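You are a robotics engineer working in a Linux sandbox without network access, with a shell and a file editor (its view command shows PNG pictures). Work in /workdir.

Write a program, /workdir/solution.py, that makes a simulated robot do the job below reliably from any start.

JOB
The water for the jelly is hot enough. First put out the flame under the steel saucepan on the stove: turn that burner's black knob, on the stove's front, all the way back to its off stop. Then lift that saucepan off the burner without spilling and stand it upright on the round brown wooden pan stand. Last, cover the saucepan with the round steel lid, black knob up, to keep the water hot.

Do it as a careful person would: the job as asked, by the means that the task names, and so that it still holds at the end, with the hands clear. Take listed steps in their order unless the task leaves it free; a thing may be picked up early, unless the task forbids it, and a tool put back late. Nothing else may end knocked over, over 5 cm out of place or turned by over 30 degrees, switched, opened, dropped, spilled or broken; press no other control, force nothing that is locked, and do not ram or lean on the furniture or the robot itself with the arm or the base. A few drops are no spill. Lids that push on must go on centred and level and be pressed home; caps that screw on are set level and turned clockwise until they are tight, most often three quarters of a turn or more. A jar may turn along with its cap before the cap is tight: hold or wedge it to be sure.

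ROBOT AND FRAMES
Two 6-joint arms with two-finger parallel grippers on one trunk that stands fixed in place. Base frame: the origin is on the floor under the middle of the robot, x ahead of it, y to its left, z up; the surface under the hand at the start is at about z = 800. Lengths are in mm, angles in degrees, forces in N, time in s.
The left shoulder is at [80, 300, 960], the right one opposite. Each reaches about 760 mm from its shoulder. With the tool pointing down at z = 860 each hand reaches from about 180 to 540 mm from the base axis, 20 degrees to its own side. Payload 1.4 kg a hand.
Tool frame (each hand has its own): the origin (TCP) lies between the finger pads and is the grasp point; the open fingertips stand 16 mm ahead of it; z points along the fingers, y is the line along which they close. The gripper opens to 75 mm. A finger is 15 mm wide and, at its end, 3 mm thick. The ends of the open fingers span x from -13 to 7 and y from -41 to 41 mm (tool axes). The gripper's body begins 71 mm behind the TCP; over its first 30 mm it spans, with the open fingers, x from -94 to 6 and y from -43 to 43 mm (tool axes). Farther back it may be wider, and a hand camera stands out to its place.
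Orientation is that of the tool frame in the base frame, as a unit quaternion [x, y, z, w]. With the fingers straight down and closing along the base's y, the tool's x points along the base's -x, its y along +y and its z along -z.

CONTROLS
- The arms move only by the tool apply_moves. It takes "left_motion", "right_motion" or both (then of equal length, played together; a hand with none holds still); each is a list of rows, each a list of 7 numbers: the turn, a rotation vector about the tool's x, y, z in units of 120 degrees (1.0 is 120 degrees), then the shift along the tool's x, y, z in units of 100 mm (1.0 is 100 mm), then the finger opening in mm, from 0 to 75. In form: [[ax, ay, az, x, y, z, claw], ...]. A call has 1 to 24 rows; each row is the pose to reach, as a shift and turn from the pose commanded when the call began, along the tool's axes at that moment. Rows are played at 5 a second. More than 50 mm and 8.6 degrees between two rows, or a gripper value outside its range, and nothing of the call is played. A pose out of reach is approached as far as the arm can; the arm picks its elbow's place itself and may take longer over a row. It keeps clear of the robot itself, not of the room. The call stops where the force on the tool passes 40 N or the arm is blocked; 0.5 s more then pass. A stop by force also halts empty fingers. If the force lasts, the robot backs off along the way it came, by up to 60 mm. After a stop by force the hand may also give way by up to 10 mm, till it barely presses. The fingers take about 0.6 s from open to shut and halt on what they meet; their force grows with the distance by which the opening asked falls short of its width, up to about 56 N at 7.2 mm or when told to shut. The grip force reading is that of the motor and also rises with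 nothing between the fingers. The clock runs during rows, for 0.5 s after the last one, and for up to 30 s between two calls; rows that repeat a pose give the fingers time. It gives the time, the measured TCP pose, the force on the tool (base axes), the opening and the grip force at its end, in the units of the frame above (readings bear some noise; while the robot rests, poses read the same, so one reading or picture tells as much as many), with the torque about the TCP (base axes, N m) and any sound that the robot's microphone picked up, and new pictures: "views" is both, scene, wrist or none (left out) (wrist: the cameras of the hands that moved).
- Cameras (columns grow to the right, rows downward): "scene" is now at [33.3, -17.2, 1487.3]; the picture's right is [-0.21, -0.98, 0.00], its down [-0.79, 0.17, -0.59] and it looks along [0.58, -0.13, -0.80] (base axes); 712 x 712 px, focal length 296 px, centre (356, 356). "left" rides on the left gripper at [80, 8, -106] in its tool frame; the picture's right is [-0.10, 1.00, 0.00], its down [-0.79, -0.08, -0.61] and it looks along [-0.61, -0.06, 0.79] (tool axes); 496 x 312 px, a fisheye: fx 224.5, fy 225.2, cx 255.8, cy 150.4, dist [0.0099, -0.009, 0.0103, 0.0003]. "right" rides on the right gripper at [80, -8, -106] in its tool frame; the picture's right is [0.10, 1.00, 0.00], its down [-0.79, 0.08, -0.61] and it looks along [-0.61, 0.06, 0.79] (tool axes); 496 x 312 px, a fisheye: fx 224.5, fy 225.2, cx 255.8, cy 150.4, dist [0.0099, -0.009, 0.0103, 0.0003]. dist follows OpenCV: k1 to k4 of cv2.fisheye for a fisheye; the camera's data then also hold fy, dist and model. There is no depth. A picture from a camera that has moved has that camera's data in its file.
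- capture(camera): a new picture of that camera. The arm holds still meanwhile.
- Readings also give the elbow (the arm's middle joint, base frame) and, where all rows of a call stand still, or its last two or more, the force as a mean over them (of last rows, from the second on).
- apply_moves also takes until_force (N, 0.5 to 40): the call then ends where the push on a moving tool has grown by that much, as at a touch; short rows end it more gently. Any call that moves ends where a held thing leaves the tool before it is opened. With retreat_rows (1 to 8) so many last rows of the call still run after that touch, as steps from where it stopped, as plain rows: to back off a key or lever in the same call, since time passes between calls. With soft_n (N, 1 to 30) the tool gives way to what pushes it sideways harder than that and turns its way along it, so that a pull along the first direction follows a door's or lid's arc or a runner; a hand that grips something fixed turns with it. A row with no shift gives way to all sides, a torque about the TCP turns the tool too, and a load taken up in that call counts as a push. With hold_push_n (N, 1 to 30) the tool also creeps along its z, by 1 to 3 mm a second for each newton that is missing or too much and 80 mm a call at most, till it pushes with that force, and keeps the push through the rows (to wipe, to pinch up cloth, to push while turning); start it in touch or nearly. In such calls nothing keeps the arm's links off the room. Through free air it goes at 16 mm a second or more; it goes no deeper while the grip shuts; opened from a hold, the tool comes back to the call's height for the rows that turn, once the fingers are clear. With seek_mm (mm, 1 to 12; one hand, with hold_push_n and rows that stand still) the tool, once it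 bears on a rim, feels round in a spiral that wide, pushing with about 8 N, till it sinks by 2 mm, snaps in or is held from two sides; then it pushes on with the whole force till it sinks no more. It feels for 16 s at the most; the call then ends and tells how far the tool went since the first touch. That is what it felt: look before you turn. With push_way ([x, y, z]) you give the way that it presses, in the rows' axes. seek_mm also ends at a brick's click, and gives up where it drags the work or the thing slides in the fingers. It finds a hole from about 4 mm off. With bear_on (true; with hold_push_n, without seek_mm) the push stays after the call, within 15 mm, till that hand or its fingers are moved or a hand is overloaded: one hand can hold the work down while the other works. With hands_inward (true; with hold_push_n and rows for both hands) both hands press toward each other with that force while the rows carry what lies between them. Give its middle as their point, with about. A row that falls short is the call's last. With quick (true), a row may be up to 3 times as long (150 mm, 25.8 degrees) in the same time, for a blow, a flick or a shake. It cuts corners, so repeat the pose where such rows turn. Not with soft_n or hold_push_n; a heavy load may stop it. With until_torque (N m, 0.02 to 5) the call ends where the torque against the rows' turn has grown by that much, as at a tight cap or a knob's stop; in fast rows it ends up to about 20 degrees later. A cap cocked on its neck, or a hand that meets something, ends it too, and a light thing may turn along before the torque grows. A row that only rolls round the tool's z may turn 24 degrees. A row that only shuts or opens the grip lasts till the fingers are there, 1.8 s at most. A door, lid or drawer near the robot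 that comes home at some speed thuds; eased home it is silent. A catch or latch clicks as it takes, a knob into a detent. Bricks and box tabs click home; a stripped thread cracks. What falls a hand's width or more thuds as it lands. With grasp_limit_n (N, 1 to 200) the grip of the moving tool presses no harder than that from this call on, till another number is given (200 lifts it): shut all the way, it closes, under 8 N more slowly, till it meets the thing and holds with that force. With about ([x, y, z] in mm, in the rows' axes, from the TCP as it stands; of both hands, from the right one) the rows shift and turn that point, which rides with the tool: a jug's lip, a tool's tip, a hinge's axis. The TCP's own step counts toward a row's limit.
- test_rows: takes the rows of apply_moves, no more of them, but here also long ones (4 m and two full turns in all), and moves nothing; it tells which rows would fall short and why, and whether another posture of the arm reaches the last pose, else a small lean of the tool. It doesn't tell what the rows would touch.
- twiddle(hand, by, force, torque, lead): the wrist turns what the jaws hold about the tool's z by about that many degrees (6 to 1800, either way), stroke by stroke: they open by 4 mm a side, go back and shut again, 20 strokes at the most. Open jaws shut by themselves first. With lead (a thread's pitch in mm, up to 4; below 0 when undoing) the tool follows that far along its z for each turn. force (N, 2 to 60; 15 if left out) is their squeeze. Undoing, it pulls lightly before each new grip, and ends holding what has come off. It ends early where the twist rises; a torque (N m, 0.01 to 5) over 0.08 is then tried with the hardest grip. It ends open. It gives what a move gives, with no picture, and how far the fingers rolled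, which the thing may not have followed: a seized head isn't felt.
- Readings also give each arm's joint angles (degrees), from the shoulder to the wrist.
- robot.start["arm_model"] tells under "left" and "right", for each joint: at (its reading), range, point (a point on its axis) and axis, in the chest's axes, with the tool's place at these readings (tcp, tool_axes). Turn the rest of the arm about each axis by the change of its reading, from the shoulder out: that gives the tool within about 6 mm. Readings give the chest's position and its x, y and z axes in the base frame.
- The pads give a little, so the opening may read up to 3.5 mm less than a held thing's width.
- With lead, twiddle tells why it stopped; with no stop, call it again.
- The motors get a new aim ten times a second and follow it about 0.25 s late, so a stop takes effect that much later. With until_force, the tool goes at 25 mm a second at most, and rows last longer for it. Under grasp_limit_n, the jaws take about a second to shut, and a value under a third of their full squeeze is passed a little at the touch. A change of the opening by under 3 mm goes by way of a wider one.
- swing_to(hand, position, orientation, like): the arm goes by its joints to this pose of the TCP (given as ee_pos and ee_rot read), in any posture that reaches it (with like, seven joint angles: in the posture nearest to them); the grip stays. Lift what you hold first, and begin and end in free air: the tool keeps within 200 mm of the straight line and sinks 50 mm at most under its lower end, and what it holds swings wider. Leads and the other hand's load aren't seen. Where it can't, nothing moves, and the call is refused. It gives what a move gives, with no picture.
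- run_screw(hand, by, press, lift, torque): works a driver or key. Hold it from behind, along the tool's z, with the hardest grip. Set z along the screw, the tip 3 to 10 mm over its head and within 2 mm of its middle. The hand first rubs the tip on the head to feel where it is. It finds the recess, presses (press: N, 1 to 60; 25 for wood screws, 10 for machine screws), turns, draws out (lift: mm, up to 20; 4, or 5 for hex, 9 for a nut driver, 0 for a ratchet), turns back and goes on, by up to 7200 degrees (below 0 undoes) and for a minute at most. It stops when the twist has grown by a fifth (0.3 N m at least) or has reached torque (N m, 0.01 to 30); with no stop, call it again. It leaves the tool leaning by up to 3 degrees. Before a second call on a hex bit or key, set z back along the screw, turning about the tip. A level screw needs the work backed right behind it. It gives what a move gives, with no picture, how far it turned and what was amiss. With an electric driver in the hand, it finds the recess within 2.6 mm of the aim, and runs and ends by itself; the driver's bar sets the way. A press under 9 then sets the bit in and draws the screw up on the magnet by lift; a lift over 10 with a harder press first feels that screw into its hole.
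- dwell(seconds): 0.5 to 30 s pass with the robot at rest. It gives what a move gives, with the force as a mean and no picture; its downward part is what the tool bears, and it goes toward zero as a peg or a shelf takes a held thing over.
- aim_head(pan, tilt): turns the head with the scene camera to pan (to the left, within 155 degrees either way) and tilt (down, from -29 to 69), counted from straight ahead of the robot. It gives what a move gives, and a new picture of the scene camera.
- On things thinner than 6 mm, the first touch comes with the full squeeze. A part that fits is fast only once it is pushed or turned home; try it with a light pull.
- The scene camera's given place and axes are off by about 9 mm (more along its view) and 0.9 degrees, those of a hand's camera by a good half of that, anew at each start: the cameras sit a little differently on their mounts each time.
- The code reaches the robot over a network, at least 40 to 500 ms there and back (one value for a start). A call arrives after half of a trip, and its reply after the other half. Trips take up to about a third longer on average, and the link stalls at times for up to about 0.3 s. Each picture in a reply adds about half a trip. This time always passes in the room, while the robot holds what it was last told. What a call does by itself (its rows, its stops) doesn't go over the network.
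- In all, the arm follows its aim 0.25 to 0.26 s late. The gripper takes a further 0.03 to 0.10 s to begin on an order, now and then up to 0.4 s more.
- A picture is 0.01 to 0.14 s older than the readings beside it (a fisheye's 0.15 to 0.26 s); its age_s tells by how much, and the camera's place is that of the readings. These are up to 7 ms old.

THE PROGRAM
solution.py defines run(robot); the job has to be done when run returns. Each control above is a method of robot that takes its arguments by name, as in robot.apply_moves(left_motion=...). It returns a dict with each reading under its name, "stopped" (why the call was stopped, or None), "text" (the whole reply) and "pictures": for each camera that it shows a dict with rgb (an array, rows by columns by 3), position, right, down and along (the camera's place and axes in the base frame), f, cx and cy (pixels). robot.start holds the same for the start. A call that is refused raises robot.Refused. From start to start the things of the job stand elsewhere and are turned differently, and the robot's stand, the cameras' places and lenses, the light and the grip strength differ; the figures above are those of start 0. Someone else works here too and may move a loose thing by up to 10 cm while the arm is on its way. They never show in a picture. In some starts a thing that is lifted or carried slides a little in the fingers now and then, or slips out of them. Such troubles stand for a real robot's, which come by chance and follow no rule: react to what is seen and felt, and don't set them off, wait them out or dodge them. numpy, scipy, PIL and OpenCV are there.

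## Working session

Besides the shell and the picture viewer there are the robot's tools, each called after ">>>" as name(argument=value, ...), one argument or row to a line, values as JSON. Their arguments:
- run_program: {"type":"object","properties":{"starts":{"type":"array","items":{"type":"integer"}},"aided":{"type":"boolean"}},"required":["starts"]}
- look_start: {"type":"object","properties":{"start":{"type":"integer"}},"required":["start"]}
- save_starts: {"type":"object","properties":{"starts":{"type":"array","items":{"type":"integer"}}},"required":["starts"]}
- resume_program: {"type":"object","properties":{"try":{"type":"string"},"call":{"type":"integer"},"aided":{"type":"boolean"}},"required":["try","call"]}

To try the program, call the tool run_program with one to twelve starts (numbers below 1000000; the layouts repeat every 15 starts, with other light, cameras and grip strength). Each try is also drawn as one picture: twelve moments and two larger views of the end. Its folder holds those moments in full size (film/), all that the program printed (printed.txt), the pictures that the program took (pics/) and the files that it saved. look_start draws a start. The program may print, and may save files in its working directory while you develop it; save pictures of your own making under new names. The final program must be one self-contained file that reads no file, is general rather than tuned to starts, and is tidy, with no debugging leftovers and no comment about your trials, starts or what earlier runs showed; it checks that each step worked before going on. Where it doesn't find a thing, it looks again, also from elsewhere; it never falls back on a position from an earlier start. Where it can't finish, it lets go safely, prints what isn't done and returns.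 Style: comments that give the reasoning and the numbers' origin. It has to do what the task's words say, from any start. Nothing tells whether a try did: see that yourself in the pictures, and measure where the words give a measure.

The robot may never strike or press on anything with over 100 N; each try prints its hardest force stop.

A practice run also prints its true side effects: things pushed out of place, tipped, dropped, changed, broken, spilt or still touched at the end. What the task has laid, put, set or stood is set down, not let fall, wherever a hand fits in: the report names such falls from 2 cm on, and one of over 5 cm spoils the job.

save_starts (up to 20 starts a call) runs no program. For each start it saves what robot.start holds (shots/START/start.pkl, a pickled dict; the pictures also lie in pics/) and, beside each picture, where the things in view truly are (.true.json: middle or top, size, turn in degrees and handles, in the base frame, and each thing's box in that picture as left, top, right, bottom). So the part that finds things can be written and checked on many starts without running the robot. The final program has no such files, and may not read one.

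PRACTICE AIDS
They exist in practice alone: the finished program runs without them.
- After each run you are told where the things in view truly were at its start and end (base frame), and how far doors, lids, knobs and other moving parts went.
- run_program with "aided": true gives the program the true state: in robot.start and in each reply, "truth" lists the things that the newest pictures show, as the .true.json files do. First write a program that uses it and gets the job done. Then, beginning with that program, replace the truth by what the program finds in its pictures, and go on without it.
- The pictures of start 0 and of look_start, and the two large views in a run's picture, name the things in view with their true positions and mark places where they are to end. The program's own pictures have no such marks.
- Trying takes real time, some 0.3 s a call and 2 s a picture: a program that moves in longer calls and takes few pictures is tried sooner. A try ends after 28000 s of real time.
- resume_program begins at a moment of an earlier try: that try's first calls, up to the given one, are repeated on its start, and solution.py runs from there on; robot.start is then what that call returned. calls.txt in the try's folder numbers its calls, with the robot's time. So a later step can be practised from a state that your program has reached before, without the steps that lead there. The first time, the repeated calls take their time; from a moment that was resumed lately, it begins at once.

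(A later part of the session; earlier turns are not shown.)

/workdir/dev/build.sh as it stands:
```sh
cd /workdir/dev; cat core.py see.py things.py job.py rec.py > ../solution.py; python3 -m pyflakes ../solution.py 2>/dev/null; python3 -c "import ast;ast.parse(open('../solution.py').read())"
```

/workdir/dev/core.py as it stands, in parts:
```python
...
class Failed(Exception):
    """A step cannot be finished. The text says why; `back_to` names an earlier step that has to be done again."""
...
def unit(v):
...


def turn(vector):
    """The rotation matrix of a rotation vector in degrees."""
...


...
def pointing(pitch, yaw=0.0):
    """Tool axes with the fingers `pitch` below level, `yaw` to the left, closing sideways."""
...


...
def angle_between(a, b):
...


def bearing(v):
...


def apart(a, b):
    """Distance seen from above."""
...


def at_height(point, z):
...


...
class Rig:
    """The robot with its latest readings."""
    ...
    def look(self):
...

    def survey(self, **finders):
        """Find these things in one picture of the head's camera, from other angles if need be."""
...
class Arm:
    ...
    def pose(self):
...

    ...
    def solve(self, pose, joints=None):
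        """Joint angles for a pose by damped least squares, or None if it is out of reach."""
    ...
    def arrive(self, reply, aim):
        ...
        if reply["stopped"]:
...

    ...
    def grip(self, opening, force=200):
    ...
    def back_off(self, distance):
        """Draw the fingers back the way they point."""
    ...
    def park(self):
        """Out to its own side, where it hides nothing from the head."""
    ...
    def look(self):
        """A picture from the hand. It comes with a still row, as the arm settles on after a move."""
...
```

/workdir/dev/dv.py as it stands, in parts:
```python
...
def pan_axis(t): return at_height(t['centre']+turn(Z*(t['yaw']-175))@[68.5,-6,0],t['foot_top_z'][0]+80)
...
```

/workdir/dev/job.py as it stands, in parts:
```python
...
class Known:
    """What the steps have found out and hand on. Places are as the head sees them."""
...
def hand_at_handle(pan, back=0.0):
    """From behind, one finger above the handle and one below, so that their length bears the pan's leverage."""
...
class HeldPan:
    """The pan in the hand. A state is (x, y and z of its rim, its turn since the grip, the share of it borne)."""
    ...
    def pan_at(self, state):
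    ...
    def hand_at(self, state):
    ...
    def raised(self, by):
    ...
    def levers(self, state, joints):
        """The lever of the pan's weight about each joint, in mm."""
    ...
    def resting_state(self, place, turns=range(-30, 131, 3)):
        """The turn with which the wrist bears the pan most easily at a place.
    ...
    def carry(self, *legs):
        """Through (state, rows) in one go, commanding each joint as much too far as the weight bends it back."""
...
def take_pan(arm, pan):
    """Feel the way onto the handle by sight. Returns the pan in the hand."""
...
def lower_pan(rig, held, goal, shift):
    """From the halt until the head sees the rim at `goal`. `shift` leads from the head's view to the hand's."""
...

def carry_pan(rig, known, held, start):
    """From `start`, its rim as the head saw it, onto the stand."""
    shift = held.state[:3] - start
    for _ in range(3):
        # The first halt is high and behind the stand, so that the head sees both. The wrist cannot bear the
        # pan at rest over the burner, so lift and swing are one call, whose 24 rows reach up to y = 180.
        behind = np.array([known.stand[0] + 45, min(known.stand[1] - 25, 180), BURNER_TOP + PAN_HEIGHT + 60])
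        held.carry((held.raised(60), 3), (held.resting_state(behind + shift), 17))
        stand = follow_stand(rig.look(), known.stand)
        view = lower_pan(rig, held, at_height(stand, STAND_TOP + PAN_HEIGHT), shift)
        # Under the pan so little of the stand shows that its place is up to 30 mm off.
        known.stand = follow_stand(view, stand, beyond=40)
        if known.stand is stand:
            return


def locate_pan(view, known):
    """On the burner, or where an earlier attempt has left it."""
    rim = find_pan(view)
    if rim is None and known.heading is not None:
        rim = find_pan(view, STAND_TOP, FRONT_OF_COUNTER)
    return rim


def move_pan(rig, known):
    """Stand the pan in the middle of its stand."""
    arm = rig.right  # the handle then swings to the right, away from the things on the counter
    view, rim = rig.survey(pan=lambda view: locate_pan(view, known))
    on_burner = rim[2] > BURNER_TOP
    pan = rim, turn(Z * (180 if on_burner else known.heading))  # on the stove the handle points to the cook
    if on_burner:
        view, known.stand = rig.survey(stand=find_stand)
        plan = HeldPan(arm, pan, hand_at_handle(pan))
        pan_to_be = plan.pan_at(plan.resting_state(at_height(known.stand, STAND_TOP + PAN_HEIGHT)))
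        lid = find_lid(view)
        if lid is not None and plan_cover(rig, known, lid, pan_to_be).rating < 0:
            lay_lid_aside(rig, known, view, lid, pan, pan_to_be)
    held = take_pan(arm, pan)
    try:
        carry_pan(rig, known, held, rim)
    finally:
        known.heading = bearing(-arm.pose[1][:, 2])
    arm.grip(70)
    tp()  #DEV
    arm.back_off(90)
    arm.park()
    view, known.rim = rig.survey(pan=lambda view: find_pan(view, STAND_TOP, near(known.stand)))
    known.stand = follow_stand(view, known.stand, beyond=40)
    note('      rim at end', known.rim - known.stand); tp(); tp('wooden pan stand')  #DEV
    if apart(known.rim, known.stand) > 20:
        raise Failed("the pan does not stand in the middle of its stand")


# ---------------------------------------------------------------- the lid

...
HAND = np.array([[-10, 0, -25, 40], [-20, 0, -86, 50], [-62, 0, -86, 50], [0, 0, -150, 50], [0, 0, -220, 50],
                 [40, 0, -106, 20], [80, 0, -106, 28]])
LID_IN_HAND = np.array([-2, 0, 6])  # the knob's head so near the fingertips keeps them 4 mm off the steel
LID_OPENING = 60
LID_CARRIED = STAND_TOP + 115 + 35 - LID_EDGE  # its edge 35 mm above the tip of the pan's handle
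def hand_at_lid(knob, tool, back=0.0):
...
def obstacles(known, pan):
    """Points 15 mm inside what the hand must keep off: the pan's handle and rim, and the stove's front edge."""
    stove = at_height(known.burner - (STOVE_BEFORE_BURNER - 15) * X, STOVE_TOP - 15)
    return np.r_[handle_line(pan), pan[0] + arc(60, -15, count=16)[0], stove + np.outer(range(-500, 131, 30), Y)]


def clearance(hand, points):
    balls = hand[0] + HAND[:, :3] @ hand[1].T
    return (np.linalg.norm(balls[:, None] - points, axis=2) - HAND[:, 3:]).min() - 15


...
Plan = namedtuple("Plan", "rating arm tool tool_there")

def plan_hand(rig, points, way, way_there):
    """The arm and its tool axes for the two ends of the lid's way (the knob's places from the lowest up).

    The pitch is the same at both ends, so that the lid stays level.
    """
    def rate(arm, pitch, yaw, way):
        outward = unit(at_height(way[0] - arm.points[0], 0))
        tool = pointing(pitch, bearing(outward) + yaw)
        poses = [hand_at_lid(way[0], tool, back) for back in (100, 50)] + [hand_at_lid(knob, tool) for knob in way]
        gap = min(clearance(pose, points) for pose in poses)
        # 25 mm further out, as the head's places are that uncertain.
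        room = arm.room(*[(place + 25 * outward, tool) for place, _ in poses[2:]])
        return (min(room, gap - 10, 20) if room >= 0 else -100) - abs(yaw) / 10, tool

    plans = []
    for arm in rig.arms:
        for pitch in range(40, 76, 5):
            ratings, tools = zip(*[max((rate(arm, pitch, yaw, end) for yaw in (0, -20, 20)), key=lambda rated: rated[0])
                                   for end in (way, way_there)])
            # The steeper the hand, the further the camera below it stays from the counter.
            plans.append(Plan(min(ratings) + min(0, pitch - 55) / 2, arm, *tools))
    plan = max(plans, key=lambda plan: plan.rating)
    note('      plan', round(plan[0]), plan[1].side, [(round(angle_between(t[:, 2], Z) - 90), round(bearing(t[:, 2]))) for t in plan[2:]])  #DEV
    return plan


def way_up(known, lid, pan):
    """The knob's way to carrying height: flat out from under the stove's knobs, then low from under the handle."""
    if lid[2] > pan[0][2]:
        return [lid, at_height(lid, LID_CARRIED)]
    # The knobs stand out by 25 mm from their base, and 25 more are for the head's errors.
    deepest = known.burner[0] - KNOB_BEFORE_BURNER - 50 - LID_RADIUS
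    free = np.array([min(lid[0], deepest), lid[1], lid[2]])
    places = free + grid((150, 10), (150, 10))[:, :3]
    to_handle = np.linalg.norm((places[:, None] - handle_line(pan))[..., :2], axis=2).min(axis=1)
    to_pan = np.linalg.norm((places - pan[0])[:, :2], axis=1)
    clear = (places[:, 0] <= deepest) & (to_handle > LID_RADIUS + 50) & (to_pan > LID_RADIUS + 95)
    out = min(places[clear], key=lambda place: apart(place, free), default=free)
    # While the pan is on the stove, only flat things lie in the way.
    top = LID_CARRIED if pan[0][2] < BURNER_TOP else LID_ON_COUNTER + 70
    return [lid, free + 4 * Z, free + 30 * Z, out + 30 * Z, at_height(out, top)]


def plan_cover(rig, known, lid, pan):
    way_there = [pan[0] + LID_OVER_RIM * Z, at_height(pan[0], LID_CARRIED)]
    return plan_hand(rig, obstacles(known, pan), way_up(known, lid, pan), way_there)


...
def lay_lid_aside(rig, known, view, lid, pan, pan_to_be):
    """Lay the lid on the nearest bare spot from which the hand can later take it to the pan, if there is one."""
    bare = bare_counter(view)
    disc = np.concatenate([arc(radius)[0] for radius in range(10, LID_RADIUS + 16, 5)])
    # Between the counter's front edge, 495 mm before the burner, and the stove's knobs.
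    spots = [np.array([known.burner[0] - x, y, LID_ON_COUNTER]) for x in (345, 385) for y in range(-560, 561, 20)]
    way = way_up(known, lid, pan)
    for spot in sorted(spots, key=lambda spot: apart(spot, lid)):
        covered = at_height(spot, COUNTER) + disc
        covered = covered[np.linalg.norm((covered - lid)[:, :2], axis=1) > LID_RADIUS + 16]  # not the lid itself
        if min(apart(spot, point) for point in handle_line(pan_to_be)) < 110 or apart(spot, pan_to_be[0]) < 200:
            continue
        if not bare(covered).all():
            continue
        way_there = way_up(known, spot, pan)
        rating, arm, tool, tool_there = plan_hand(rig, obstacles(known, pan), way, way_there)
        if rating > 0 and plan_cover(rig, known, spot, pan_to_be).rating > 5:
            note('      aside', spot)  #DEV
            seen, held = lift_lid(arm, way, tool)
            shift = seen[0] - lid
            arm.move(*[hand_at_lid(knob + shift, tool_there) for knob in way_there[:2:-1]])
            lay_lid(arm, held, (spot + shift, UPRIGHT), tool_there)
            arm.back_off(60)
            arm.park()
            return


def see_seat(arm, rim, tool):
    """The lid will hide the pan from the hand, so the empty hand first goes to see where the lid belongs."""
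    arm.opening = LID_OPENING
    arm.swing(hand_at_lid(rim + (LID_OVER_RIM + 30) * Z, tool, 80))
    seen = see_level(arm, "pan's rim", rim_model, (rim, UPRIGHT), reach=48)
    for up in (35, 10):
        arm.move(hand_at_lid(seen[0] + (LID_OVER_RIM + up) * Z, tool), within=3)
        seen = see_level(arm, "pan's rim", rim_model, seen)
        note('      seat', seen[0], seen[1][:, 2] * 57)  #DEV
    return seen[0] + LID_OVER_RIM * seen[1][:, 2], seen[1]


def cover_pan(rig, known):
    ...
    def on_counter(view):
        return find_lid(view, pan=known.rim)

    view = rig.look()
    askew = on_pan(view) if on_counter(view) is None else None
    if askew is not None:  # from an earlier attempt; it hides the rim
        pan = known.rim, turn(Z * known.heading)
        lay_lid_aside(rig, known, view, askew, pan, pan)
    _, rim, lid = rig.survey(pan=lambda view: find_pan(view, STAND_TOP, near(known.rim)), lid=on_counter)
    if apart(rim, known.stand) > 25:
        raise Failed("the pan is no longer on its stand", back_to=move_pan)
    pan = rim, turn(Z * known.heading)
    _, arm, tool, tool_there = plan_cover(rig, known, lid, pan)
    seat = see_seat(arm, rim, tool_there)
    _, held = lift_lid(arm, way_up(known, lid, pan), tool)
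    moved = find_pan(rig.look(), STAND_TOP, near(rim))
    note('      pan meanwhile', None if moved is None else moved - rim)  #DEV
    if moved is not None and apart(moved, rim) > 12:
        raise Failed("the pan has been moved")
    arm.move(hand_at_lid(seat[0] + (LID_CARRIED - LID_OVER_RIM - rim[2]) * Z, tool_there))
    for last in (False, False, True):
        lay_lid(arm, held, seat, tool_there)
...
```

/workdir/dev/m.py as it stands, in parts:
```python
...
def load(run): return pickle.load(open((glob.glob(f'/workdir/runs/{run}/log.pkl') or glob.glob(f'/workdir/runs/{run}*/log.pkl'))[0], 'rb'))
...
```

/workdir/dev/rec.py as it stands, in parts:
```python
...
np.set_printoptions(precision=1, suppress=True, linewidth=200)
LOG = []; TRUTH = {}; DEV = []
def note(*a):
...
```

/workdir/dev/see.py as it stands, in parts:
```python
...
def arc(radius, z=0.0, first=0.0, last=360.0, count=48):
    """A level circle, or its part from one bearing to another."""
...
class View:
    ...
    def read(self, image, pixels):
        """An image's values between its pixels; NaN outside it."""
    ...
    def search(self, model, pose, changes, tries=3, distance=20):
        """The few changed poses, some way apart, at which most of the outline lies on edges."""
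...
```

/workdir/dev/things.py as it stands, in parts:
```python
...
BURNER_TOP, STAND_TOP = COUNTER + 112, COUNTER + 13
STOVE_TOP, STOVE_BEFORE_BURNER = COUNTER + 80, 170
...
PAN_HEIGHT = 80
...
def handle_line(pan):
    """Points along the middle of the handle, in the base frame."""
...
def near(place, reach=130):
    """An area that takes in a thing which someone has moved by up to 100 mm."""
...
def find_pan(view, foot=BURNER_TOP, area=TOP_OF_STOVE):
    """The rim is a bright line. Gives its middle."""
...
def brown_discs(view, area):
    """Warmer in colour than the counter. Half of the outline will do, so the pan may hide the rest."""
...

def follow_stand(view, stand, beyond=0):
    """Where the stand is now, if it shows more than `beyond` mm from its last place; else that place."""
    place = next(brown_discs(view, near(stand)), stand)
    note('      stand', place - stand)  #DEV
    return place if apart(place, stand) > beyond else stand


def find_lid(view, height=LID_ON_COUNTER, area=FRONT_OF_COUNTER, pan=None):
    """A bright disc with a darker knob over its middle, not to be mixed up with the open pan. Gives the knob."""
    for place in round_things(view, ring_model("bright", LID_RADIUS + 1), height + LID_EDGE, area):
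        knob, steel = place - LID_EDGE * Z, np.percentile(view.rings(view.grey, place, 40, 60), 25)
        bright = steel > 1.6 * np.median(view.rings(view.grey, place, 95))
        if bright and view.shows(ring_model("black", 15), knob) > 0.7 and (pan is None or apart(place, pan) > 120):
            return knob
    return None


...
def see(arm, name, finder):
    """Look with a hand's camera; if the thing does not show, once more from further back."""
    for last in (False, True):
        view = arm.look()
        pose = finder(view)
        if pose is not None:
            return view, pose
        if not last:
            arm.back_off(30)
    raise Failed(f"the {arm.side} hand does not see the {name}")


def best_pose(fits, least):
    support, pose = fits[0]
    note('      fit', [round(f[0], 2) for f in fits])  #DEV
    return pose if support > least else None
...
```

```bash
cd /workdir/dev; sh build.sh; cat > t34.py <<'E'
exec(open('dv.py').read())
import re
out=pickle.load(open('../runs/017_start5/map.pkl','rb'))
st=pickle.load(open('../shots/5/start.pkl','rb'))
class R0:
    def __init__(s,st): s.start=st
rig=Rig(R0(st)); arm=rig.right
rows=[]
for pitch,b,yaw,z,radii,text in out:
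    m=re.search(r"\(row (\d+): (.*?); short by ([\d.]+)",text)
    tool=pointing(pitch,b+yaw); d=turn(Z*b)@X
    if not m: r=radii[-1]; why='none'
    else: r=radii[int(m[1])-1]+float(m[3]); why=m[2]
    p=np.array([60,-300,z])+r*d
    cam=p+tool@[80,0,-106]; body=p+tool@[0,0,-100]
    j=arm.solve((p,tool))
    rel=(cam-np.array([60,-300,0])); 
    rows.append((pitch,b,yaw,z,r,why[:22],np.hypot(*rel[:2]),cam[2], j))
for r in rows:
    if r[1] in (-30,30) and r[2] in (0,20): print(r[:4],round(r[4]),r[5],round(r[6]),round(r[7]),None if r[8] is None else np.round(r[8]))
E
python3 t34.py
```

```text
(40, -30, 0, 830) 291 the arm would meet the 158 837 [-30.  -7. 165. -28.  90.  -0.]
(40, -30, 0, 900) 216 the arm would meet the 83 907 [-30. -53. 164.  19.  90.  -0.]
(40, -30, 0, 1005) 196 the arm would meet the 63 1012 [-30. -56. 140.  46.  90.  -0.]
(40, -30, 20, 830) 303 the arm would meet the 184 837 [-39.  -3. 160. -23.  68. -20.]
(40, -30, 20, 900) 191 the arm would meet the 80 907 [-49. -56. 163.  30.  61. -28.]
(40, -30, 20, 1005) 145 none 50 1012 [-63. -59. 137.  67.  52. -41.]
(40, 30, 0, 830) 281 the arm would meet the 148 837 [ 30. -10. 167. -27.  90.  -0.]
(40, 30, 0, 900) 216 the arm would meet the 83 907 [ 30. -53. 164.  19.  90.  -0.]
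(40, 30, 0, 1005) 195 the arm would meet the 62 1012 [ 30. -56. 140.  46.  90.  -0.]
(40, 30, 20, 830) 242 the arm would meet the 126 837 [ 17. -20. 171. -16.  65. -23.]
(40, 30, 20, 900) 170 the arm would meet the 64 907 [  6. -63. 163.  40.  58. -32.]
(40, 30, 20, 1005) 145 none 50 1012 [ -3. -59. 137.  67.  52. -41.]
(50, -30, 0, 830) 278 the arm would meet the 149 860 [-30.  -9. 158.  -9.  90.  -0.]
(50, -30, 0, 900) 223 the arm would meet the 94 930 [-30. -38. 155.  24.  90.  -0.]
(50, -30, 0, 1005) 145 none 16 1035 [-30. -57. 134.  63.  90.  -0.]
(50, -30, 20, 830) 299 the arm would meet the 183 860 [-36.  -2. 151.  -6.  74. -21.]
(50, -30, 20, 900) 180 the arm would meet the 73 930 [-43. -49. 157.  37.  70. -26.]
(50, -30, 20, 1005) 145 none 50 1035 [-48. -53. 133.  67.  67. -31.]
(50, 30, 0, 830) 276 the arm would meet the 147 860 [ 30.  -9. 158.  -9.  90.  -0.]
(50, 30, 0, 900) 223 the arm would meet the 94 930 [ 30. -38. 155.  24.  90.  -0.]
(50, 30, 0, 1005) 145 none 16 1035 [ 30. -57. 134.  63.  90.  -0.]
(50, 30, 20, 830) 235 the arm would meet the 122 860 [ 21. -19. 164.  -1.  72. -23.]
(50, 30, 20, 900) 179 the arm would meet the 72 930 [ 17. -50. 157.  38.  70. -26.]
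(50, 30, 20, 1005) 145 none 50 1035 [ 12. -53. 133.  67.  67. -31.]
(60, -30, 0, 830) 203 the arm would meet the 81 882 [-30. -24. 162.  12.  90.  -0.]
(60, -30, 0, 900) 219 the arm would meet the 97 952 [-30. -29. 147.  32.  90.  -0.]
(60, -30, 0, 1005) 145 none 23 1057 [-30. -46. 129.  68.  90.  -0.]
(60, -30, 20, 830) 203 the arm would meet the 98 882 [-36. -22. 161.  14.  78. -22.]
(60, -30, 20, 900) 174 the arm would meet the 72 952 [-37. -41. 151.  42.  77. -24.]
(60, -30, 20, 1005) 145 none 52 1057 [-39. -45. 128.  70.  76. -25.]
(60, 30, 0, 830) 197 the arm would meet the 75 882 [ 30. -26. 163.  13.  90.  -0.]
(60, 30, 0, 900) 219 the arm would meet the 97 952 [ 30. -29. 147.  32.  90.  -0.]
(60, 30, 0, 1005) 145 none 23 1057 [ 30. -47. 129.  68.  90.  -0.]
(60, 30, 20, 830) 186 the arm would meet the 82 882 [ 24. -28. 163.  18.  77. -23.]
(60, 30, 20, 900) 174 the arm would meet the 72 952 [ 23. -41. 151.  42.  77. -24.]
(60, 30, 20, 1005) 145 none 52 1057 [ 21. -45. 128.  70.  76. -25.]
(75, -30, 0, 830) 187 the arm would meet the 82 912 [-30. -13. 152.  26.  90.  -0.]
(75, -30, 0, 900) 188 the arm would meet the 83 982 [-30. -21. 139.  47.  90.  -0.]
(75, -30, 0, 1005) 145 none 40 1087 [-30. -32. 121.  76.  90.  -0.]
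(75, -30, 20, 830) 155 the arm would meet the 67 912 [-30. -22. 157.  31.  85. -19.]
(75, -30, 20, 900) 145 none 59 982 [-30. -33. 145.  53.  85. -19.]
(75, -30, 20, 1005) 145 none 59 1087 [-30. -31. 121.  77.  85. -19.]
(75, 30, 0, 830) 187 the arm would meet the 82 912 [ 30. -13. 152.  27.  90.  -0.]
(75, 30, 0, 900) 187 the arm would meet the 82 982 [ 30. -22. 140.  47.  90.  -0.]
(75, 30, 0, 1005) 145 none 40 1087 [ 30. -32. 121.  76.  90.  -0.]
(75, 30, 20, 830) 177 the arm would meet the 86 912 [ 30. -16. 153.  28.  85. -19.]
(75, 30, 20, 900) 145 none 59 982 [ 30. -33. 145.  53.  85. -19.]
(75, 30, 20, 1005) 145 none 59 1087 [ 30. -31. 121.  77.  85. -19.]
```

```bash
cd /workdir/dev; cat > t35.py <<'E'
import pickle,glob,numpy as np
np.set_printoptions(precision=0,suppress=True)
for f in sorted(glob.glob('/workdir/runs/0*/log.pkl')):
    try: L=pickle.load(open(f,'rb'))
    except Exception as e: continue
    last={}
    for i,e in enumerate(L):
        r=e['rep']
        for t in r.get('truth') or []:
            if t['name'] in ('saucepan lid','wooden pan stand'):
                c=np.array(t['centre'])
                if t['name'] in last:
                    j,c0=last[t['name']]
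                    if np.linalg.norm(c-c0)>15 and abs(c[2]-c0[2])<2 and c[2]<820:
                        print(f.split('/')[3],t['name'],'calls',j,'->',i,c0,c,round(np.linalg.norm(c-c0)))
                        for k in range(j,i+1):
                            q=L[k]['rep']
                            if 'left_ee_pos' in q and k>i-6: print('     ',k,q['t'],L[k].get('who','')[-30:],[round(np.linalg.norm(np.array(q[s+'_ee_pos'])-c0)) for s in ('left','right')])
                last[t['name']]=i,c
E
python3 t35.py
```

```text
Traceback (most recent call last):
  File "/workdir/dev/t35.py", line 8, in <module>
    r=e['rep']
      ~^^^^^^^
TypeError: tuple indices must be integers or slices, not str
```

```bash
cd /workdir/dev; sed -i 's/^    last={}/    last={}\n    if not isinstance(L[0],dict): continue/' t35.py; python3 t35.py
```

```text
014_start0 saucepan lid calls 86 -> 87 [ 444. -174.  816.] [ 527. -186.  816.] 84
      87 129.8 cover_pan>take_lid>move [730, 36]
015_start0 saucepan lid calls 87 -> 88 [ 444. -174.  816.] [ 443. -133.  816.] 41
      87 154.2 ver_pan>lift_lid>see_level>see [731, 134]
      88 155.9 cover_pan>lift_lid>move [731, 65]
016_start3 saucepan lid calls 51 -> 52 [464. 108. 816.] [459. 153. 816.] 45
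      51 71.5 d_aside>lift_lid>see_level>see [131, 675]
      52 72.8 an>lay_lid_aside>lift_lid>move [63, 675]
016_start3 saucepan lid calls 52 -> 53 [459. 153. 816.] [457. 168. 816.] 15
      52 72.8 an>lay_lid_aside>lift_lid>move [62, 715]
      53 73.6 d_aside>lift_lid>see_level>see [62, 715]
016_start5 saucepan lid calls 49 -> 50 [ 346. -119.  816.] [ 317. -160.  817.] 50
      49 71.0 d_aside>lift_lid>see_level>see [131, 440]
      50 72.3 an>lay_lid_aside>lift_lid>move [69, 440]
```

```bash
cd /workdir/dev; cp core.py core_v2.py; cp job.py job_v2.py; cp things.py things_v2.py; python3 - <<'E'
import re
def sub(f,a,b):
    s=open(f).read(); assert s.count(a)==1,(f,a,s.count(a)); open(f,'w').write(s.replace(a,b))
sub('core.py','''            last_row = re.search(r"row (\\d+)", reply["stopped"] or "")
            self.trail.append(batch[:int(last_row[1]) + 1] if last_row else batch)
            self.arrive(reply, batch[-1])
''','''            # A stop ends the call early, and so does a row that the arm cannot reach.
            end = re.search(r"(?:stopped in|as far as the arm can:) row (\\d+)", reply["text"])
            self.trail.append(batch[:int(end[1]) + 1] if end else batch)
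            self.arrive(reply, self.trail[-1][-1])
            if end and np.linalg.norm(self.pose[0] - batch[-1][0]) > 25:
                raise Failed(f"the {self.side} arm cannot reach its goal")
''')
sub('job.py','''    """Points 15 mm inside what the hand must keep off: the pan's handle and rim, and the stove's front edge."""
    stove = at_height(known.burner - (STOVE_BEFORE_BURNER - 15) * X, STOVE_TOP - 15)
    return np.r_[handle_line(pan), pan[0] + arc(60, -15, count=16)[0], stove + np.outer(range(-500, 131, 30), Y)]


def clearance(hand, points):
    balls = hand[0] + HAND[:, :3] @ hand[1].T
    return (np.linalg.norm(balls[:, None] - points, axis=2) - HAND[:, 3:]).min() - 15
''','''    """Balls for what the hand must keep off: the pan's handle and rim, the stove's front edge and the robot."""
    stove = at_height(known.burner - (STOVE_BEFORE_BURNER - 15) * X, STOVE_TOP - 15)
    points = np.r_[handle_line(pan), pan[0] + arc(60, -15, count=16)[0], stove + np.outer(range(-500, 131, 30), Y)]
    return np.r_[np.c_[points, np.full(len(points), 15)], BODY]


def clearance(hand, balls):
    own = hand[0] + HAND[:, :3] @ hand[1].T
    return (np.linalg.norm(own[:, None] - balls[:, :3], axis=2) - HAND[:, 3:] - balls[:, 3]).min()
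''')
sub('job.py','''LID_IN_HAND = ''','''# The robot's shoulders and the edge of their base, as far out as test_rows keeps the hand's camera from them.
BODY = np.array([[60, y, 945, 69] for y in (-300, 300)] + [[145, y, 835, 15] for y in range(-450, 451, 20)])
LID_IN_HAND = ''')
sub('job.py','def plan_hand(rig, points, way, way_there):','def plan_hand(rig, balls, way, way_there):')
sub('job.py','clearance(pose, points) for pose in poses','clearance(pose, balls) for pose in poses')
E
cat > t36.py <<'E'
exec(open('dv.py').read()); exec(open('job.py').read())
import json,sys
TRUTH={}; note=lambda *a:None
class R0:
    def __init__(s,st): s.start=st
def layout(n):
    st=pickle.load(open(f'../shots/{n}/start.pkl','rb')); rig=Rig(R0(st))
    T={t['name']:t for f in ('scene','left','right') for t in json.load(open(f'../shots/{n}/pics/000_{f}.true.json'))['things']}
    lid=at_height(T['saucepan lid']['centre'],828); S=at_height(T['wooden pan stand']['centre'],893); pan=pan_axis(T['steel saucepan']),turn(Z*177.3)
    k=Known(); k.burner=pan[0]
    plan=HeldPan(rig.right,pan,hand_at_handle(pan)); tobe=plan.pan_at(plan.resting_state(S))
    return rig,k,lid,pan,tobe
def short(p): return f"{p.rating:4.0f}{p.arm.side[0]}{angle_between(p.tool[:,2],Z)-90:.0f}"
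if __name__=='__main__':
  for n in range(15):
    rig,k,lid,pan,tobe=layout(n); t0=time.time()
    print(n,lid[:2],short(plan_cover(rig,k,lid,tobe)),'|',end='')
    for a in range(0,360,45):
        l=lid+80*turn(Z*a)@X
        ok=l[0]>k.burner[0]-495+50 and l[0]<k.burner[0]-170-78 and apart(l,tobe[0])>150
        print(short(plan_cover(rig,k,l,tobe)) if ok else '   -   ',end=' ')
    print(f'{time.time()-t0:.0f}s',flush=True)
E
python3 t36.py
```

```text
0 [ 444. -174.]   16r50 |   -      16r50   -4r50    6r40   16r50   16r50   16r50   16r50 3s
1 [ 430. -186.]   18r55 |  20r65   18r55    -       -      -9r75   18r60   20r55   20r55 2s
2 [ 400. -111.]   20l55 |  12l45  -16l45  -12l60    -       -       -      12l45    7l40 2s
3 [464. 108.]  -38l60 |   -       -     -50l55   -3l40   16l50   20l55   20l55    -    2s
4 [ 400. -284.]   20r55 |  20r55   18r55   -1r70  -27r60    -      20r65   20r55   20r55 3s
5 [ 346. -119.]  -27r40 | -49r50    -       -      20l55    -      20l55   14r50  -10r40 2s
6 [ 427. -129.]   11r45 |  11r45   11r45  -11r40    6r40   20l55   11r45   11r45   11r45 3s
7 [422.  -4.]  -46l55 | -64l45  -53l60  -46l55   -5l45   15l50   20l55   18l55  -21l45 3s
8 [ 426. -167.]   18r55 |  20r60   18r55    4r65  -39r65  -20r40   20r55   20r55   20r55 3s
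9 [405.  12.]  -11l40 | -61l55    -       -      20l55   20l55   20l55   -2l40  -55l40 2s
10 [ 470. -107.]   14r50 |   -       -       9r50   -9r40   14r50   14r50   14r50    -    2s
11 [374. -78.]   17l55 |   7r40  -23r40  -20r40    -       -       -      16l50   11l45 2s
12 [ 467. -176.]   20r55 |   -       -       6r55  -11r55   20r55   20r55   20r55    -    2s
13 [401. -92.]   17l55 | -22l40  -59l40   -9l40    -       -       -      11l45    6l40 3s
14 [ 400. -281.]   18r55 |  18r55   18r55   18r55   18r55    -      18r55   18r55   18r55 3s
```

```bash
cd /workdir/dev; cat > t37.py <<'E'
__name__='x'; exec(open('t36.py').read())
for n in range(15):
    rig,k,lid,pan,tobe=layout(n); arm=rig.right
    h=HeldPan(arm,pan,hand_at_handle(pan)); joints=arm.solve(h.hand); s=''
    for turned in range(-40,141,10):
        state=np.r_[tobe[0],turned,1]; j=arm.solve(h.hand_at(state),joints)
        if j is None: s+='   -  '; continue
        joints=j; room=min((j-arm.low).min(),(arm.high-j).min())
        s+=f"{abs(h.levers(state,j)[3:]).max():4.0f}{'!' if room<8 else ' '} "
    print(f'{n:2d}',s,round(bearing(tobe[1][:,0])-177.3)%360)
print('  ',''.join(f'{t:4d}  ' for t in range(-40,141,10)))
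E
python3 t37.py; grep -h "resting" ../runs/016_start{3,10}/dev.txt | head
```

```text
 0    -     -     -     -     -     -     -   298   361   387   363   302   229   160   242   311     -     -     -   90
 1    -     -     -     -     -     -     -     -     -     -     -   215   301   296   230!    -     -     -     -   69
 2    -     -     -     -     -     -     -   295   353   385   379   338   277   208   177   261     -     -     -   96
 3    -     -     -     -     -     -     -   291   345   379   386   363   317   257   192     -     -     -     -   105
 4    -     -     -     -     -     -     -     -     -     -   210!  189   280   309   246!    -     -     -     -   66
 5    -     -     -     -     -     -   266!  342   385!  369!  306   227   164   249   313     -     -     -     -   78
 6    -     -     -     -     -     -     -   274   341   382   380   337   270   197   190   277     -     -     -   96
 7    -     -     -     -     -     -   228!  298   355   385   377   335   273   203   182   268     -     -     -   96
 8    -     -     -     -     -     -     -   282!    -     -   331!  246   162   237   310   280     -     -     -   81
 9    -     -     -     -     -     -   266!  331   375   386   359   304   237   167   224     -     -     -     -   90
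10    -     -     -     -     -     -     -   258!  329   378   383   343   277   204   184   271   311     -     -   96
11    -     -     -     -     -     -     -   289   350   384   378   336   272   201   185   271     -     -     -   96
12    -     -     -     -     -     -     -   296   362   387   355   287   210   180   268   312     -     -     -   87
13    -     -     -     -     -     -   258!  324   372   387   362   308   241   170   220   302     -     -     -   93
14    -     -     -     -     -     -   277   347   385   371   314   239   164   231   308     -     -     -     -   81
    -40   -30   -20   -10     0    10    20    30    40    50    60    70    80    90   100   110   120   130   140  
      resting [421.6 340.1 893. ] (np.float64(158.3235681970967), 102)
      resting [421.5 339.9 893. ] (np.float64(158.38934623082957), 102)
      resting [ 467.6  174.6 1057. ] (np.float64(160.0930833621515), 90)
      resting [422.6 335.2 943. ] (np.float64(156.6033918528716), np.float64(105.0))
      resting [ 515.4  185.7 1057. ] (np.float64(163.69236743747754), 90)
      resting [422.3 346.6 943. ] (np.float64(161.7194721993809), np.float64(105.0))
      resting [419.5 327.9 943. ] (np.float64(158.91202189875372), np.float64(105.0))
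      resting [370.2 209.5 893. ] (np.float64(161.74503953350978), 93)
      resting [ 364.8  164.7 1059.3] (np.float64(160.69155712397773), 93)
      resting [319.4 194.2 945.3] (np.float64(162.57494543424664), np.float64(99.0))
```

```bash
cd /workdir/dev; python3 - <<'E'
def sub(f,a,b):
    s=open(f).read(); assert s.count(a)==1,(f,a,s.count(a)); open(f,'w').write(s.replace(a,b))
s=open('job.py').read()
i=s.index('def plan_hand('); j=s.index('def way_up(')
s=s[:i]+'''def rate_hands(rig, balls, way):
    """For each arm and pitch, the best rating and tool axes along a way (the knob's places from the lowest up)."""
    def rate(arm, pitch, yaw):
        outward = unit(at_height(way[0] - arm.points[0], 0))
        tool = pointing(pitch, bearing(outward) + yaw)
        poses = [hand_at_lid(way[0], tool, back) for back in (100, 50)] + [hand_at_lid(knob, tool) for knob in way]
        gap = min(clearance(pose, balls) for pose in poses)
        # 25 mm further out, as the head's places are that uncertain.
        room = arm.room(*[(place + 25 * outward, tool) for place, _ in poses[2:]])
        # The steeper the hand, the further the camera below it stays from the counter.
        return (min(room, gap - 10, 20) if room >= 0 else -100) - abs(yaw) / 10 + min(0, pitch - 55) / 2, tool

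    return {(arm, pitch): max((rate(arm, pitch, yaw) for yaw in (0, -20, 20, -40, 40)), key=lambda rated: rated[0])
            for arm in rig.arms for pitch in range(40, 76, 5)}


def best_plan(here, there):
    """Arm and pitch are the same at both ends of the lid's way, so that the lid stays level."""
    plan = max((Plan(min(here[key][0], there[key][0]), key[0], here[key][1], there[key][1]) for key in here),
               key=lambda plan: plan.rating)
    note('      plan', round(plan[0]), plan[1].side, [(round(angle_between(t[:, 2], Z) - 90), round(bearing(t[:, 2]))) for t in plan[2:]])  #DEV
    return plan


'''+s[j:]
open('job.py','w').write(s)
sub('job.py','''    return plan_hand(rig, obstacles(known, pan), way_up(known, lid, pan), way_there)
''','''    return best_plan(*[rate_hands(rig, obstacles(known, pan), way) for way in (way_up(known, lid, pan), way_there)])
''')
E
cat > t38.py <<'E'
__name__='x'; exec(open('t36.py').read())
rng=np.random.default_rng(0); tot=0; res=[]
for n in range(15):
    rig,k,lid,pan,tobe=layout(n); balls=obstacles(k,tobe)
    there=rate_hands(rig,balls,[tobe[0]+LID_OVER_RIM*Z,at_height(tobe[0],LID_CARRIED)])
    p0=best_plan(rate_hands(rig,balls,way_up(k,lid,tobe)),there)
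    print(n,short(p0),end=' | ')
    if p0.rating<0: print(); continue
    for i in range(24):
        l=lid+rng.uniform(40,100)*turn(Z*(i*15))@X
        if not(l[0]>k.burner[0]-495+60 and l[0]<k.burner[0]-170-78 and apart(l,tobe[0])>150): continue
        here=rate_hands(rig,balls,way_up(k,l,tobe)); p=best_plan(here,there); q=best_plan(here,here)
        res.append((p.rating,q.rating))
        if p.rating<0: print(short(p),'/',short(q).strip(),end=', ')
    print(flush=True)
r=np.array(res); print(len(r),(r[:,0]<0).mean(),(r[:,1]<0).mean(),(r[:,1]<-10).mean(),(r[:,1]<-20).mean())
E
python3 t38.py
```

```text
0   16r50 |   -9r40 / -9r40, 
1   18r55 |   -9r75 / -9r75, 
2   20l55 |  -26l40 / 7r40,   -9l40 / 20r55, 
3  -34l40 | 
4   20r55 |   -5r70 / -4r75,   -6r55 / -6r55,  -29r60 / -29r60,  -17r40 / -17r40,   -7r40 / -7r40, 
5  -27r40 | 
6   11r45 |  -11r40 / -11r40,  -23r40 / -23r40, 
7  -44l40 | 
8   18r55 |   -1r65 / 3r75,  -14r55 / -13r75,  -33r60 / -33r60,  -28r40 / -28r40,  -15r40 / -15r40, 
9  -11l40 | 
10   14r50 |   -1r40 / -1r40, 
11   17l55 |  -25r40 / -25r40,  -16r40 / -16r40,   -8r40 / -8r40,  -25r40 / -25r40,  -10l45 / -7r45, 
12   20r55 | 
13   17l55 |  -51l40 / 20r55,  -31l40 / 8r40,  -69l40 / -15r40,  -68l40 / -33r40,  -53l40 / -51r40,  -14l40 / -2r40,   -2l40 / 8r40,   -6l40 / 20r55, 
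14   18r55 | 
214 0.14018691588785046 0.10747663551401869 0.06542056074766354 0.037383177570093455
```

```bash
cd /workdir/dev; cat > t39.py <<'E'
__name__='x'; exec(open('t36.py').read())
rng=np.random.default_rng(0); tot=0; res=[]
for n in range(15):
    rig,k,lid,pan,tobe=layout(n); balls=obstacles(k,tobe); arm=rig.right
    there=rate_hands(rig,balls,[tobe[0]+LID_OVER_RIM*Z,at_height(tobe[0],LID_CARRIED)])
    p0=best_plan(rate_hands(rig,balls,way_up(k,lid,tobe)),there)
    print(n,short(p0),end=' | ')
    cases=[lid] if p0.rating<0 else [lid+rng.uniform(40,100)*turn(Z*(i*15))@X for i in range(24)]
    for l in cases:
        if not(l[0]>k.burner[0]-495+60 and l[0]<k.burner[0]-170-78 and apart(l,tobe[0])>150): continue
        here=rate_hands(rig,balls,way_up(k,l,tobe)); p=best_plan(here,there)
        if p.rating<0:
            opts=[]
            for by in (-45,-30,-15,15,30):
                pn=(tobe[0],turn(Z*by)@tobe[1])
                if arm.room(hand_at_handle(pn),hand_at_handle(pn,90))>3: opts.append((round(plan_cover(rig,k,l,pn).rating),by))
            print(short(p),max(opts,default=None),end=', ',flush=True)
    print(flush=True)
E
python3 t39.py
```

```text
0   16r50 |   -9r40 (14, -15), 
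1   18r55 |   -9r75 (-57, 15), 
2   20l55 |  -26l40 (15, -30),   -9l40 (7, -45), 
3  -34l40 |  -34l40 (16, -45), 
4   20r55 |   -5r70 (-53, 15),   -6r55 (-51, 15),  -29r60 (-44, 15),  -17r40 (-27, 15),   -7r40 (-9, 15), 
5  -27r40 |  -27r40 (12, 15), 
6   11r45 |  -11r40 (9, -15),  -23r40 (9, -30), 
7  -44l40 |  -44l40 (16, -45), 
8   18r55 |   -1r65 (-46, 15),  -14r55 (-55, 15),  -33r60 (-39, 15),  -28r40 (-27, 15),  -15r40 (-4, 15), 
9  -11l40 |  -11l40 (-7, -45), 
10   14r50 |   -1r40 (10, -15), 
11   17l55 |  -25r40 (16, -45),  -16r40 (16, -45),   -8r40 (16, -45),  -25r40 (-11, -45),  -10l45 (-6, -45), 
12   20r55 | 
13   17l55 |  -51l40 (4, -45),  -31l40 (11, -45),  -69l40 (11, -45),  -68l40 (14, -45),  -53l40 (8, -45),  -14l40 (16, -45),   -2l40 (16, -45),   -6l40 (6, -45), 
14   18r55 | 
```

```bash
cd /workdir/dev; python3 - <<'E'
def sub(f,a,b):
    s=open(f).read(); assert s.count(a)==1,(f,a,s.count(a)); open(f,'w').write(s.replace(a,b))
s=open('things.py').read()
i=s.index('def follow_stand('); j=s.index('def find_lid(')
s=s[:i]+'''def follow_stand(view, stand, rim):
    """Where the stand is now, or its last place if it is hidden. The pan's mouth at `rim` may look brown, too."""
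    mouth = view.eye + (rim - view.eye) * (STAND_TOP - view.eye[2]) / (rim[2] - view.eye[2])
    place = next((place for place in brown_discs(view, near(stand)) if apart(place, mouth) > 30), stand)
    note('      stand', place - stand)  #DEV
    return place


'''+s[j:]
open('things.py','w').write(s)
s=open('job.py').read()
i=s.index('def carry_pan('); j=s.index('def locate_pan(')
s=s[:i]+'''def carry_pan(rig, known, held, start):
    """From `start`, its rim as the head saw it, onto the stand; a second time if that has been moved meanwhile."""
    shift = held.state[:3] - start
    for _ in range(2):
        # The first halt is high and behind the stand, so that the head sees both. The wrist cannot bear the
        # pan at rest over the burner, so lift and swing are one call, whose 24 rows reach up to y = 180.
        behind = np.array([known.stand[0] + 45, min(known.stand[1] - 25, 180), BURNER_TOP + PAN_HEIGHT + 60])
        held.carry((held.raised(60), 3), (held.resting_state(behind + shift), 17))
        known.stand = follow_stand(rig.look(), known.stand, behind)
        goal = at_height(known.stand, STAND_TOP + PAN_HEIGHT)
        view = lower_pan(rig, held, goal, shift)
        # Under the pan so little of the stand shows that its place is up to 30 mm off.
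        if apart(follow_stand(view, known.stand, goal), goal) < 40:
            return


def leave_pan(rig, known, arm):
    """Let go of the handle and see that the pan stands where it should."""
    known.heading = bearing(-arm.pose[1][:, 2])
    arm.grip(70)
    tp()  #DEV
    arm.back_off(90)
    arm.park()
    _, known.rim = rig.survey(pan=lambda view: find_pan(view, STAND_TOP, near(known.stand)))
    note('      rim at end', known.rim - known.stand); tp(); tp('wooden pan stand')  #DEV
    if apart(known.rim, known.stand) > 20:
        raise Failed("the pan does not stand in the middle of its stand", back_to=move_pan)


'''+s[j:]
i=s.index('''    try:
        carry_pan(rig, known, held, rim)'''); j=s.index('# ---------------------------------------------------------------- the lid')
s=s[:i]+'''    carry_pan(rig, known, held, rim)
    leave_pan(rig, known, arm)


'''+s[j:]
open('job.py','w').write(s)
E
grep -n "heading" job.py
```

```text
9:    heading = None  # of the pan's handle, as the hand last held it
229:    known.heading = bearing(-arm.pose[1][:, 2])
243:    if rim is None and known.heading is not None:
253:    pan = rim, turn(Z * (180 if on_burner else known.heading))  # on the stove the handle points to the cook
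431:        pan = known.rim, turn(Z * known.heading)
436:    pan = rim, turn(Z * known.heading)
```

```bash
cd /workdir/dev; python3 - <<'E'
def sub(f,a,b):
    s=open(f).read(); assert s.count(a)==1,(f,a,s.count(a)); open(f,'w').write(s.replace(a,b))
sub('job.py',"heading = None  # of the pan's handle, as the hand last held it","heading = None  # of the pan's handle on the stand")
sub('job.py','''        lid = find_lid(view)
        if lid is not None and plan_cover(rig, known, lid, pan_to_be).rating < 0:''','''        known.heading, lid = bearing(pan_to_be[1][:, 0]), find_lid(view)
        if lid is not None and plan_cover(rig, known, lid, pan_to_be).rating < 0 and not NO_ASIDE:  #DEV''')
sub('job.py','''    way = way_up(known, lid, pan)
    for spot in''','''    way, balls = way_up(known, lid, pan), obstacles(known, pan)
    here = rate_hands(rig, balls, way)
    for spot in''')
sub('job.py','''plan_hand(rig, obstacles(known, pan), way, way_there)''','''best_plan(here, rate_hands(rig, balls, way_there))''')
sub('job.py','''def see_seat(''','''def turn_handle_away(rig, known, lid, pan):
    """Turn the pan on its stand, if that gives the hand a better way to the lid."""
    def rate(by):
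        turned = pan[0], turn(Z * by) @ pan[1]
        if by != 0 and rig.right.room(hand_at_handle(turned), hand_at_handle(turned, 90)) < 3:
            return -np.inf
        return plan_cover(rig, known, lid, turned).rating - abs(by) / 5

    by = max((0, -15, 15, -30, -45), key=rate)
    note('      turn by', by)  #DEV
    if by != 0:
        held = take_pan(rig.right, pan)
        # The stand takes back half of the weight on the way, so the wrist bears the rest at any turn.
        held.carry((np.r_[held.state[:3], by, 0.5], 14), (np.r_[held.state[:3], by, 0], 6))
        leave_pan(rig, known, rig.right)


def see_seat(''')
s=open('job.py').read()
i=s.index('''    _, rim, lid = rig.survey(pan=lambda view: find_pan(view, STAND_TOP, near(known.rim)), lid=on_counter)'''); j=s.index('    seat = see_seat(arm')
s=s[:i]+'''    for last in (False, True):
        _, rim, lid = rig.survey(pan=lambda view: find_pan(view, STAND_TOP, near(known.rim)), lid=on_counter)
        if apart(rim, known.stand) > 25:
            raise Failed("the pan is no longer on its stand", back_to=move_pan)
        pan = rim, turn(Z * known.heading)
        rating, arm, tool, tool_there = plan_cover(rig, known, lid, pan)
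        if rating >= 0 or last:
            break
        turn_handle_away(rig, known, lid, pan)
    # Up to this rating the hand would at worst brush the handle, which then just turns the pan a little.
    if rating < -35:
        raise Failed("the hand cannot get at the lid")
'''+s[j:]
open('job.py','w').write(s)
s=open('rec.py').read()
open('rec.py','w').write(s.replace('LOG = []; TRUTH','NO_ASIDE = True\nLOG = []; TRUTH'))
E
sh build.sh
```

```text
(no output)
```

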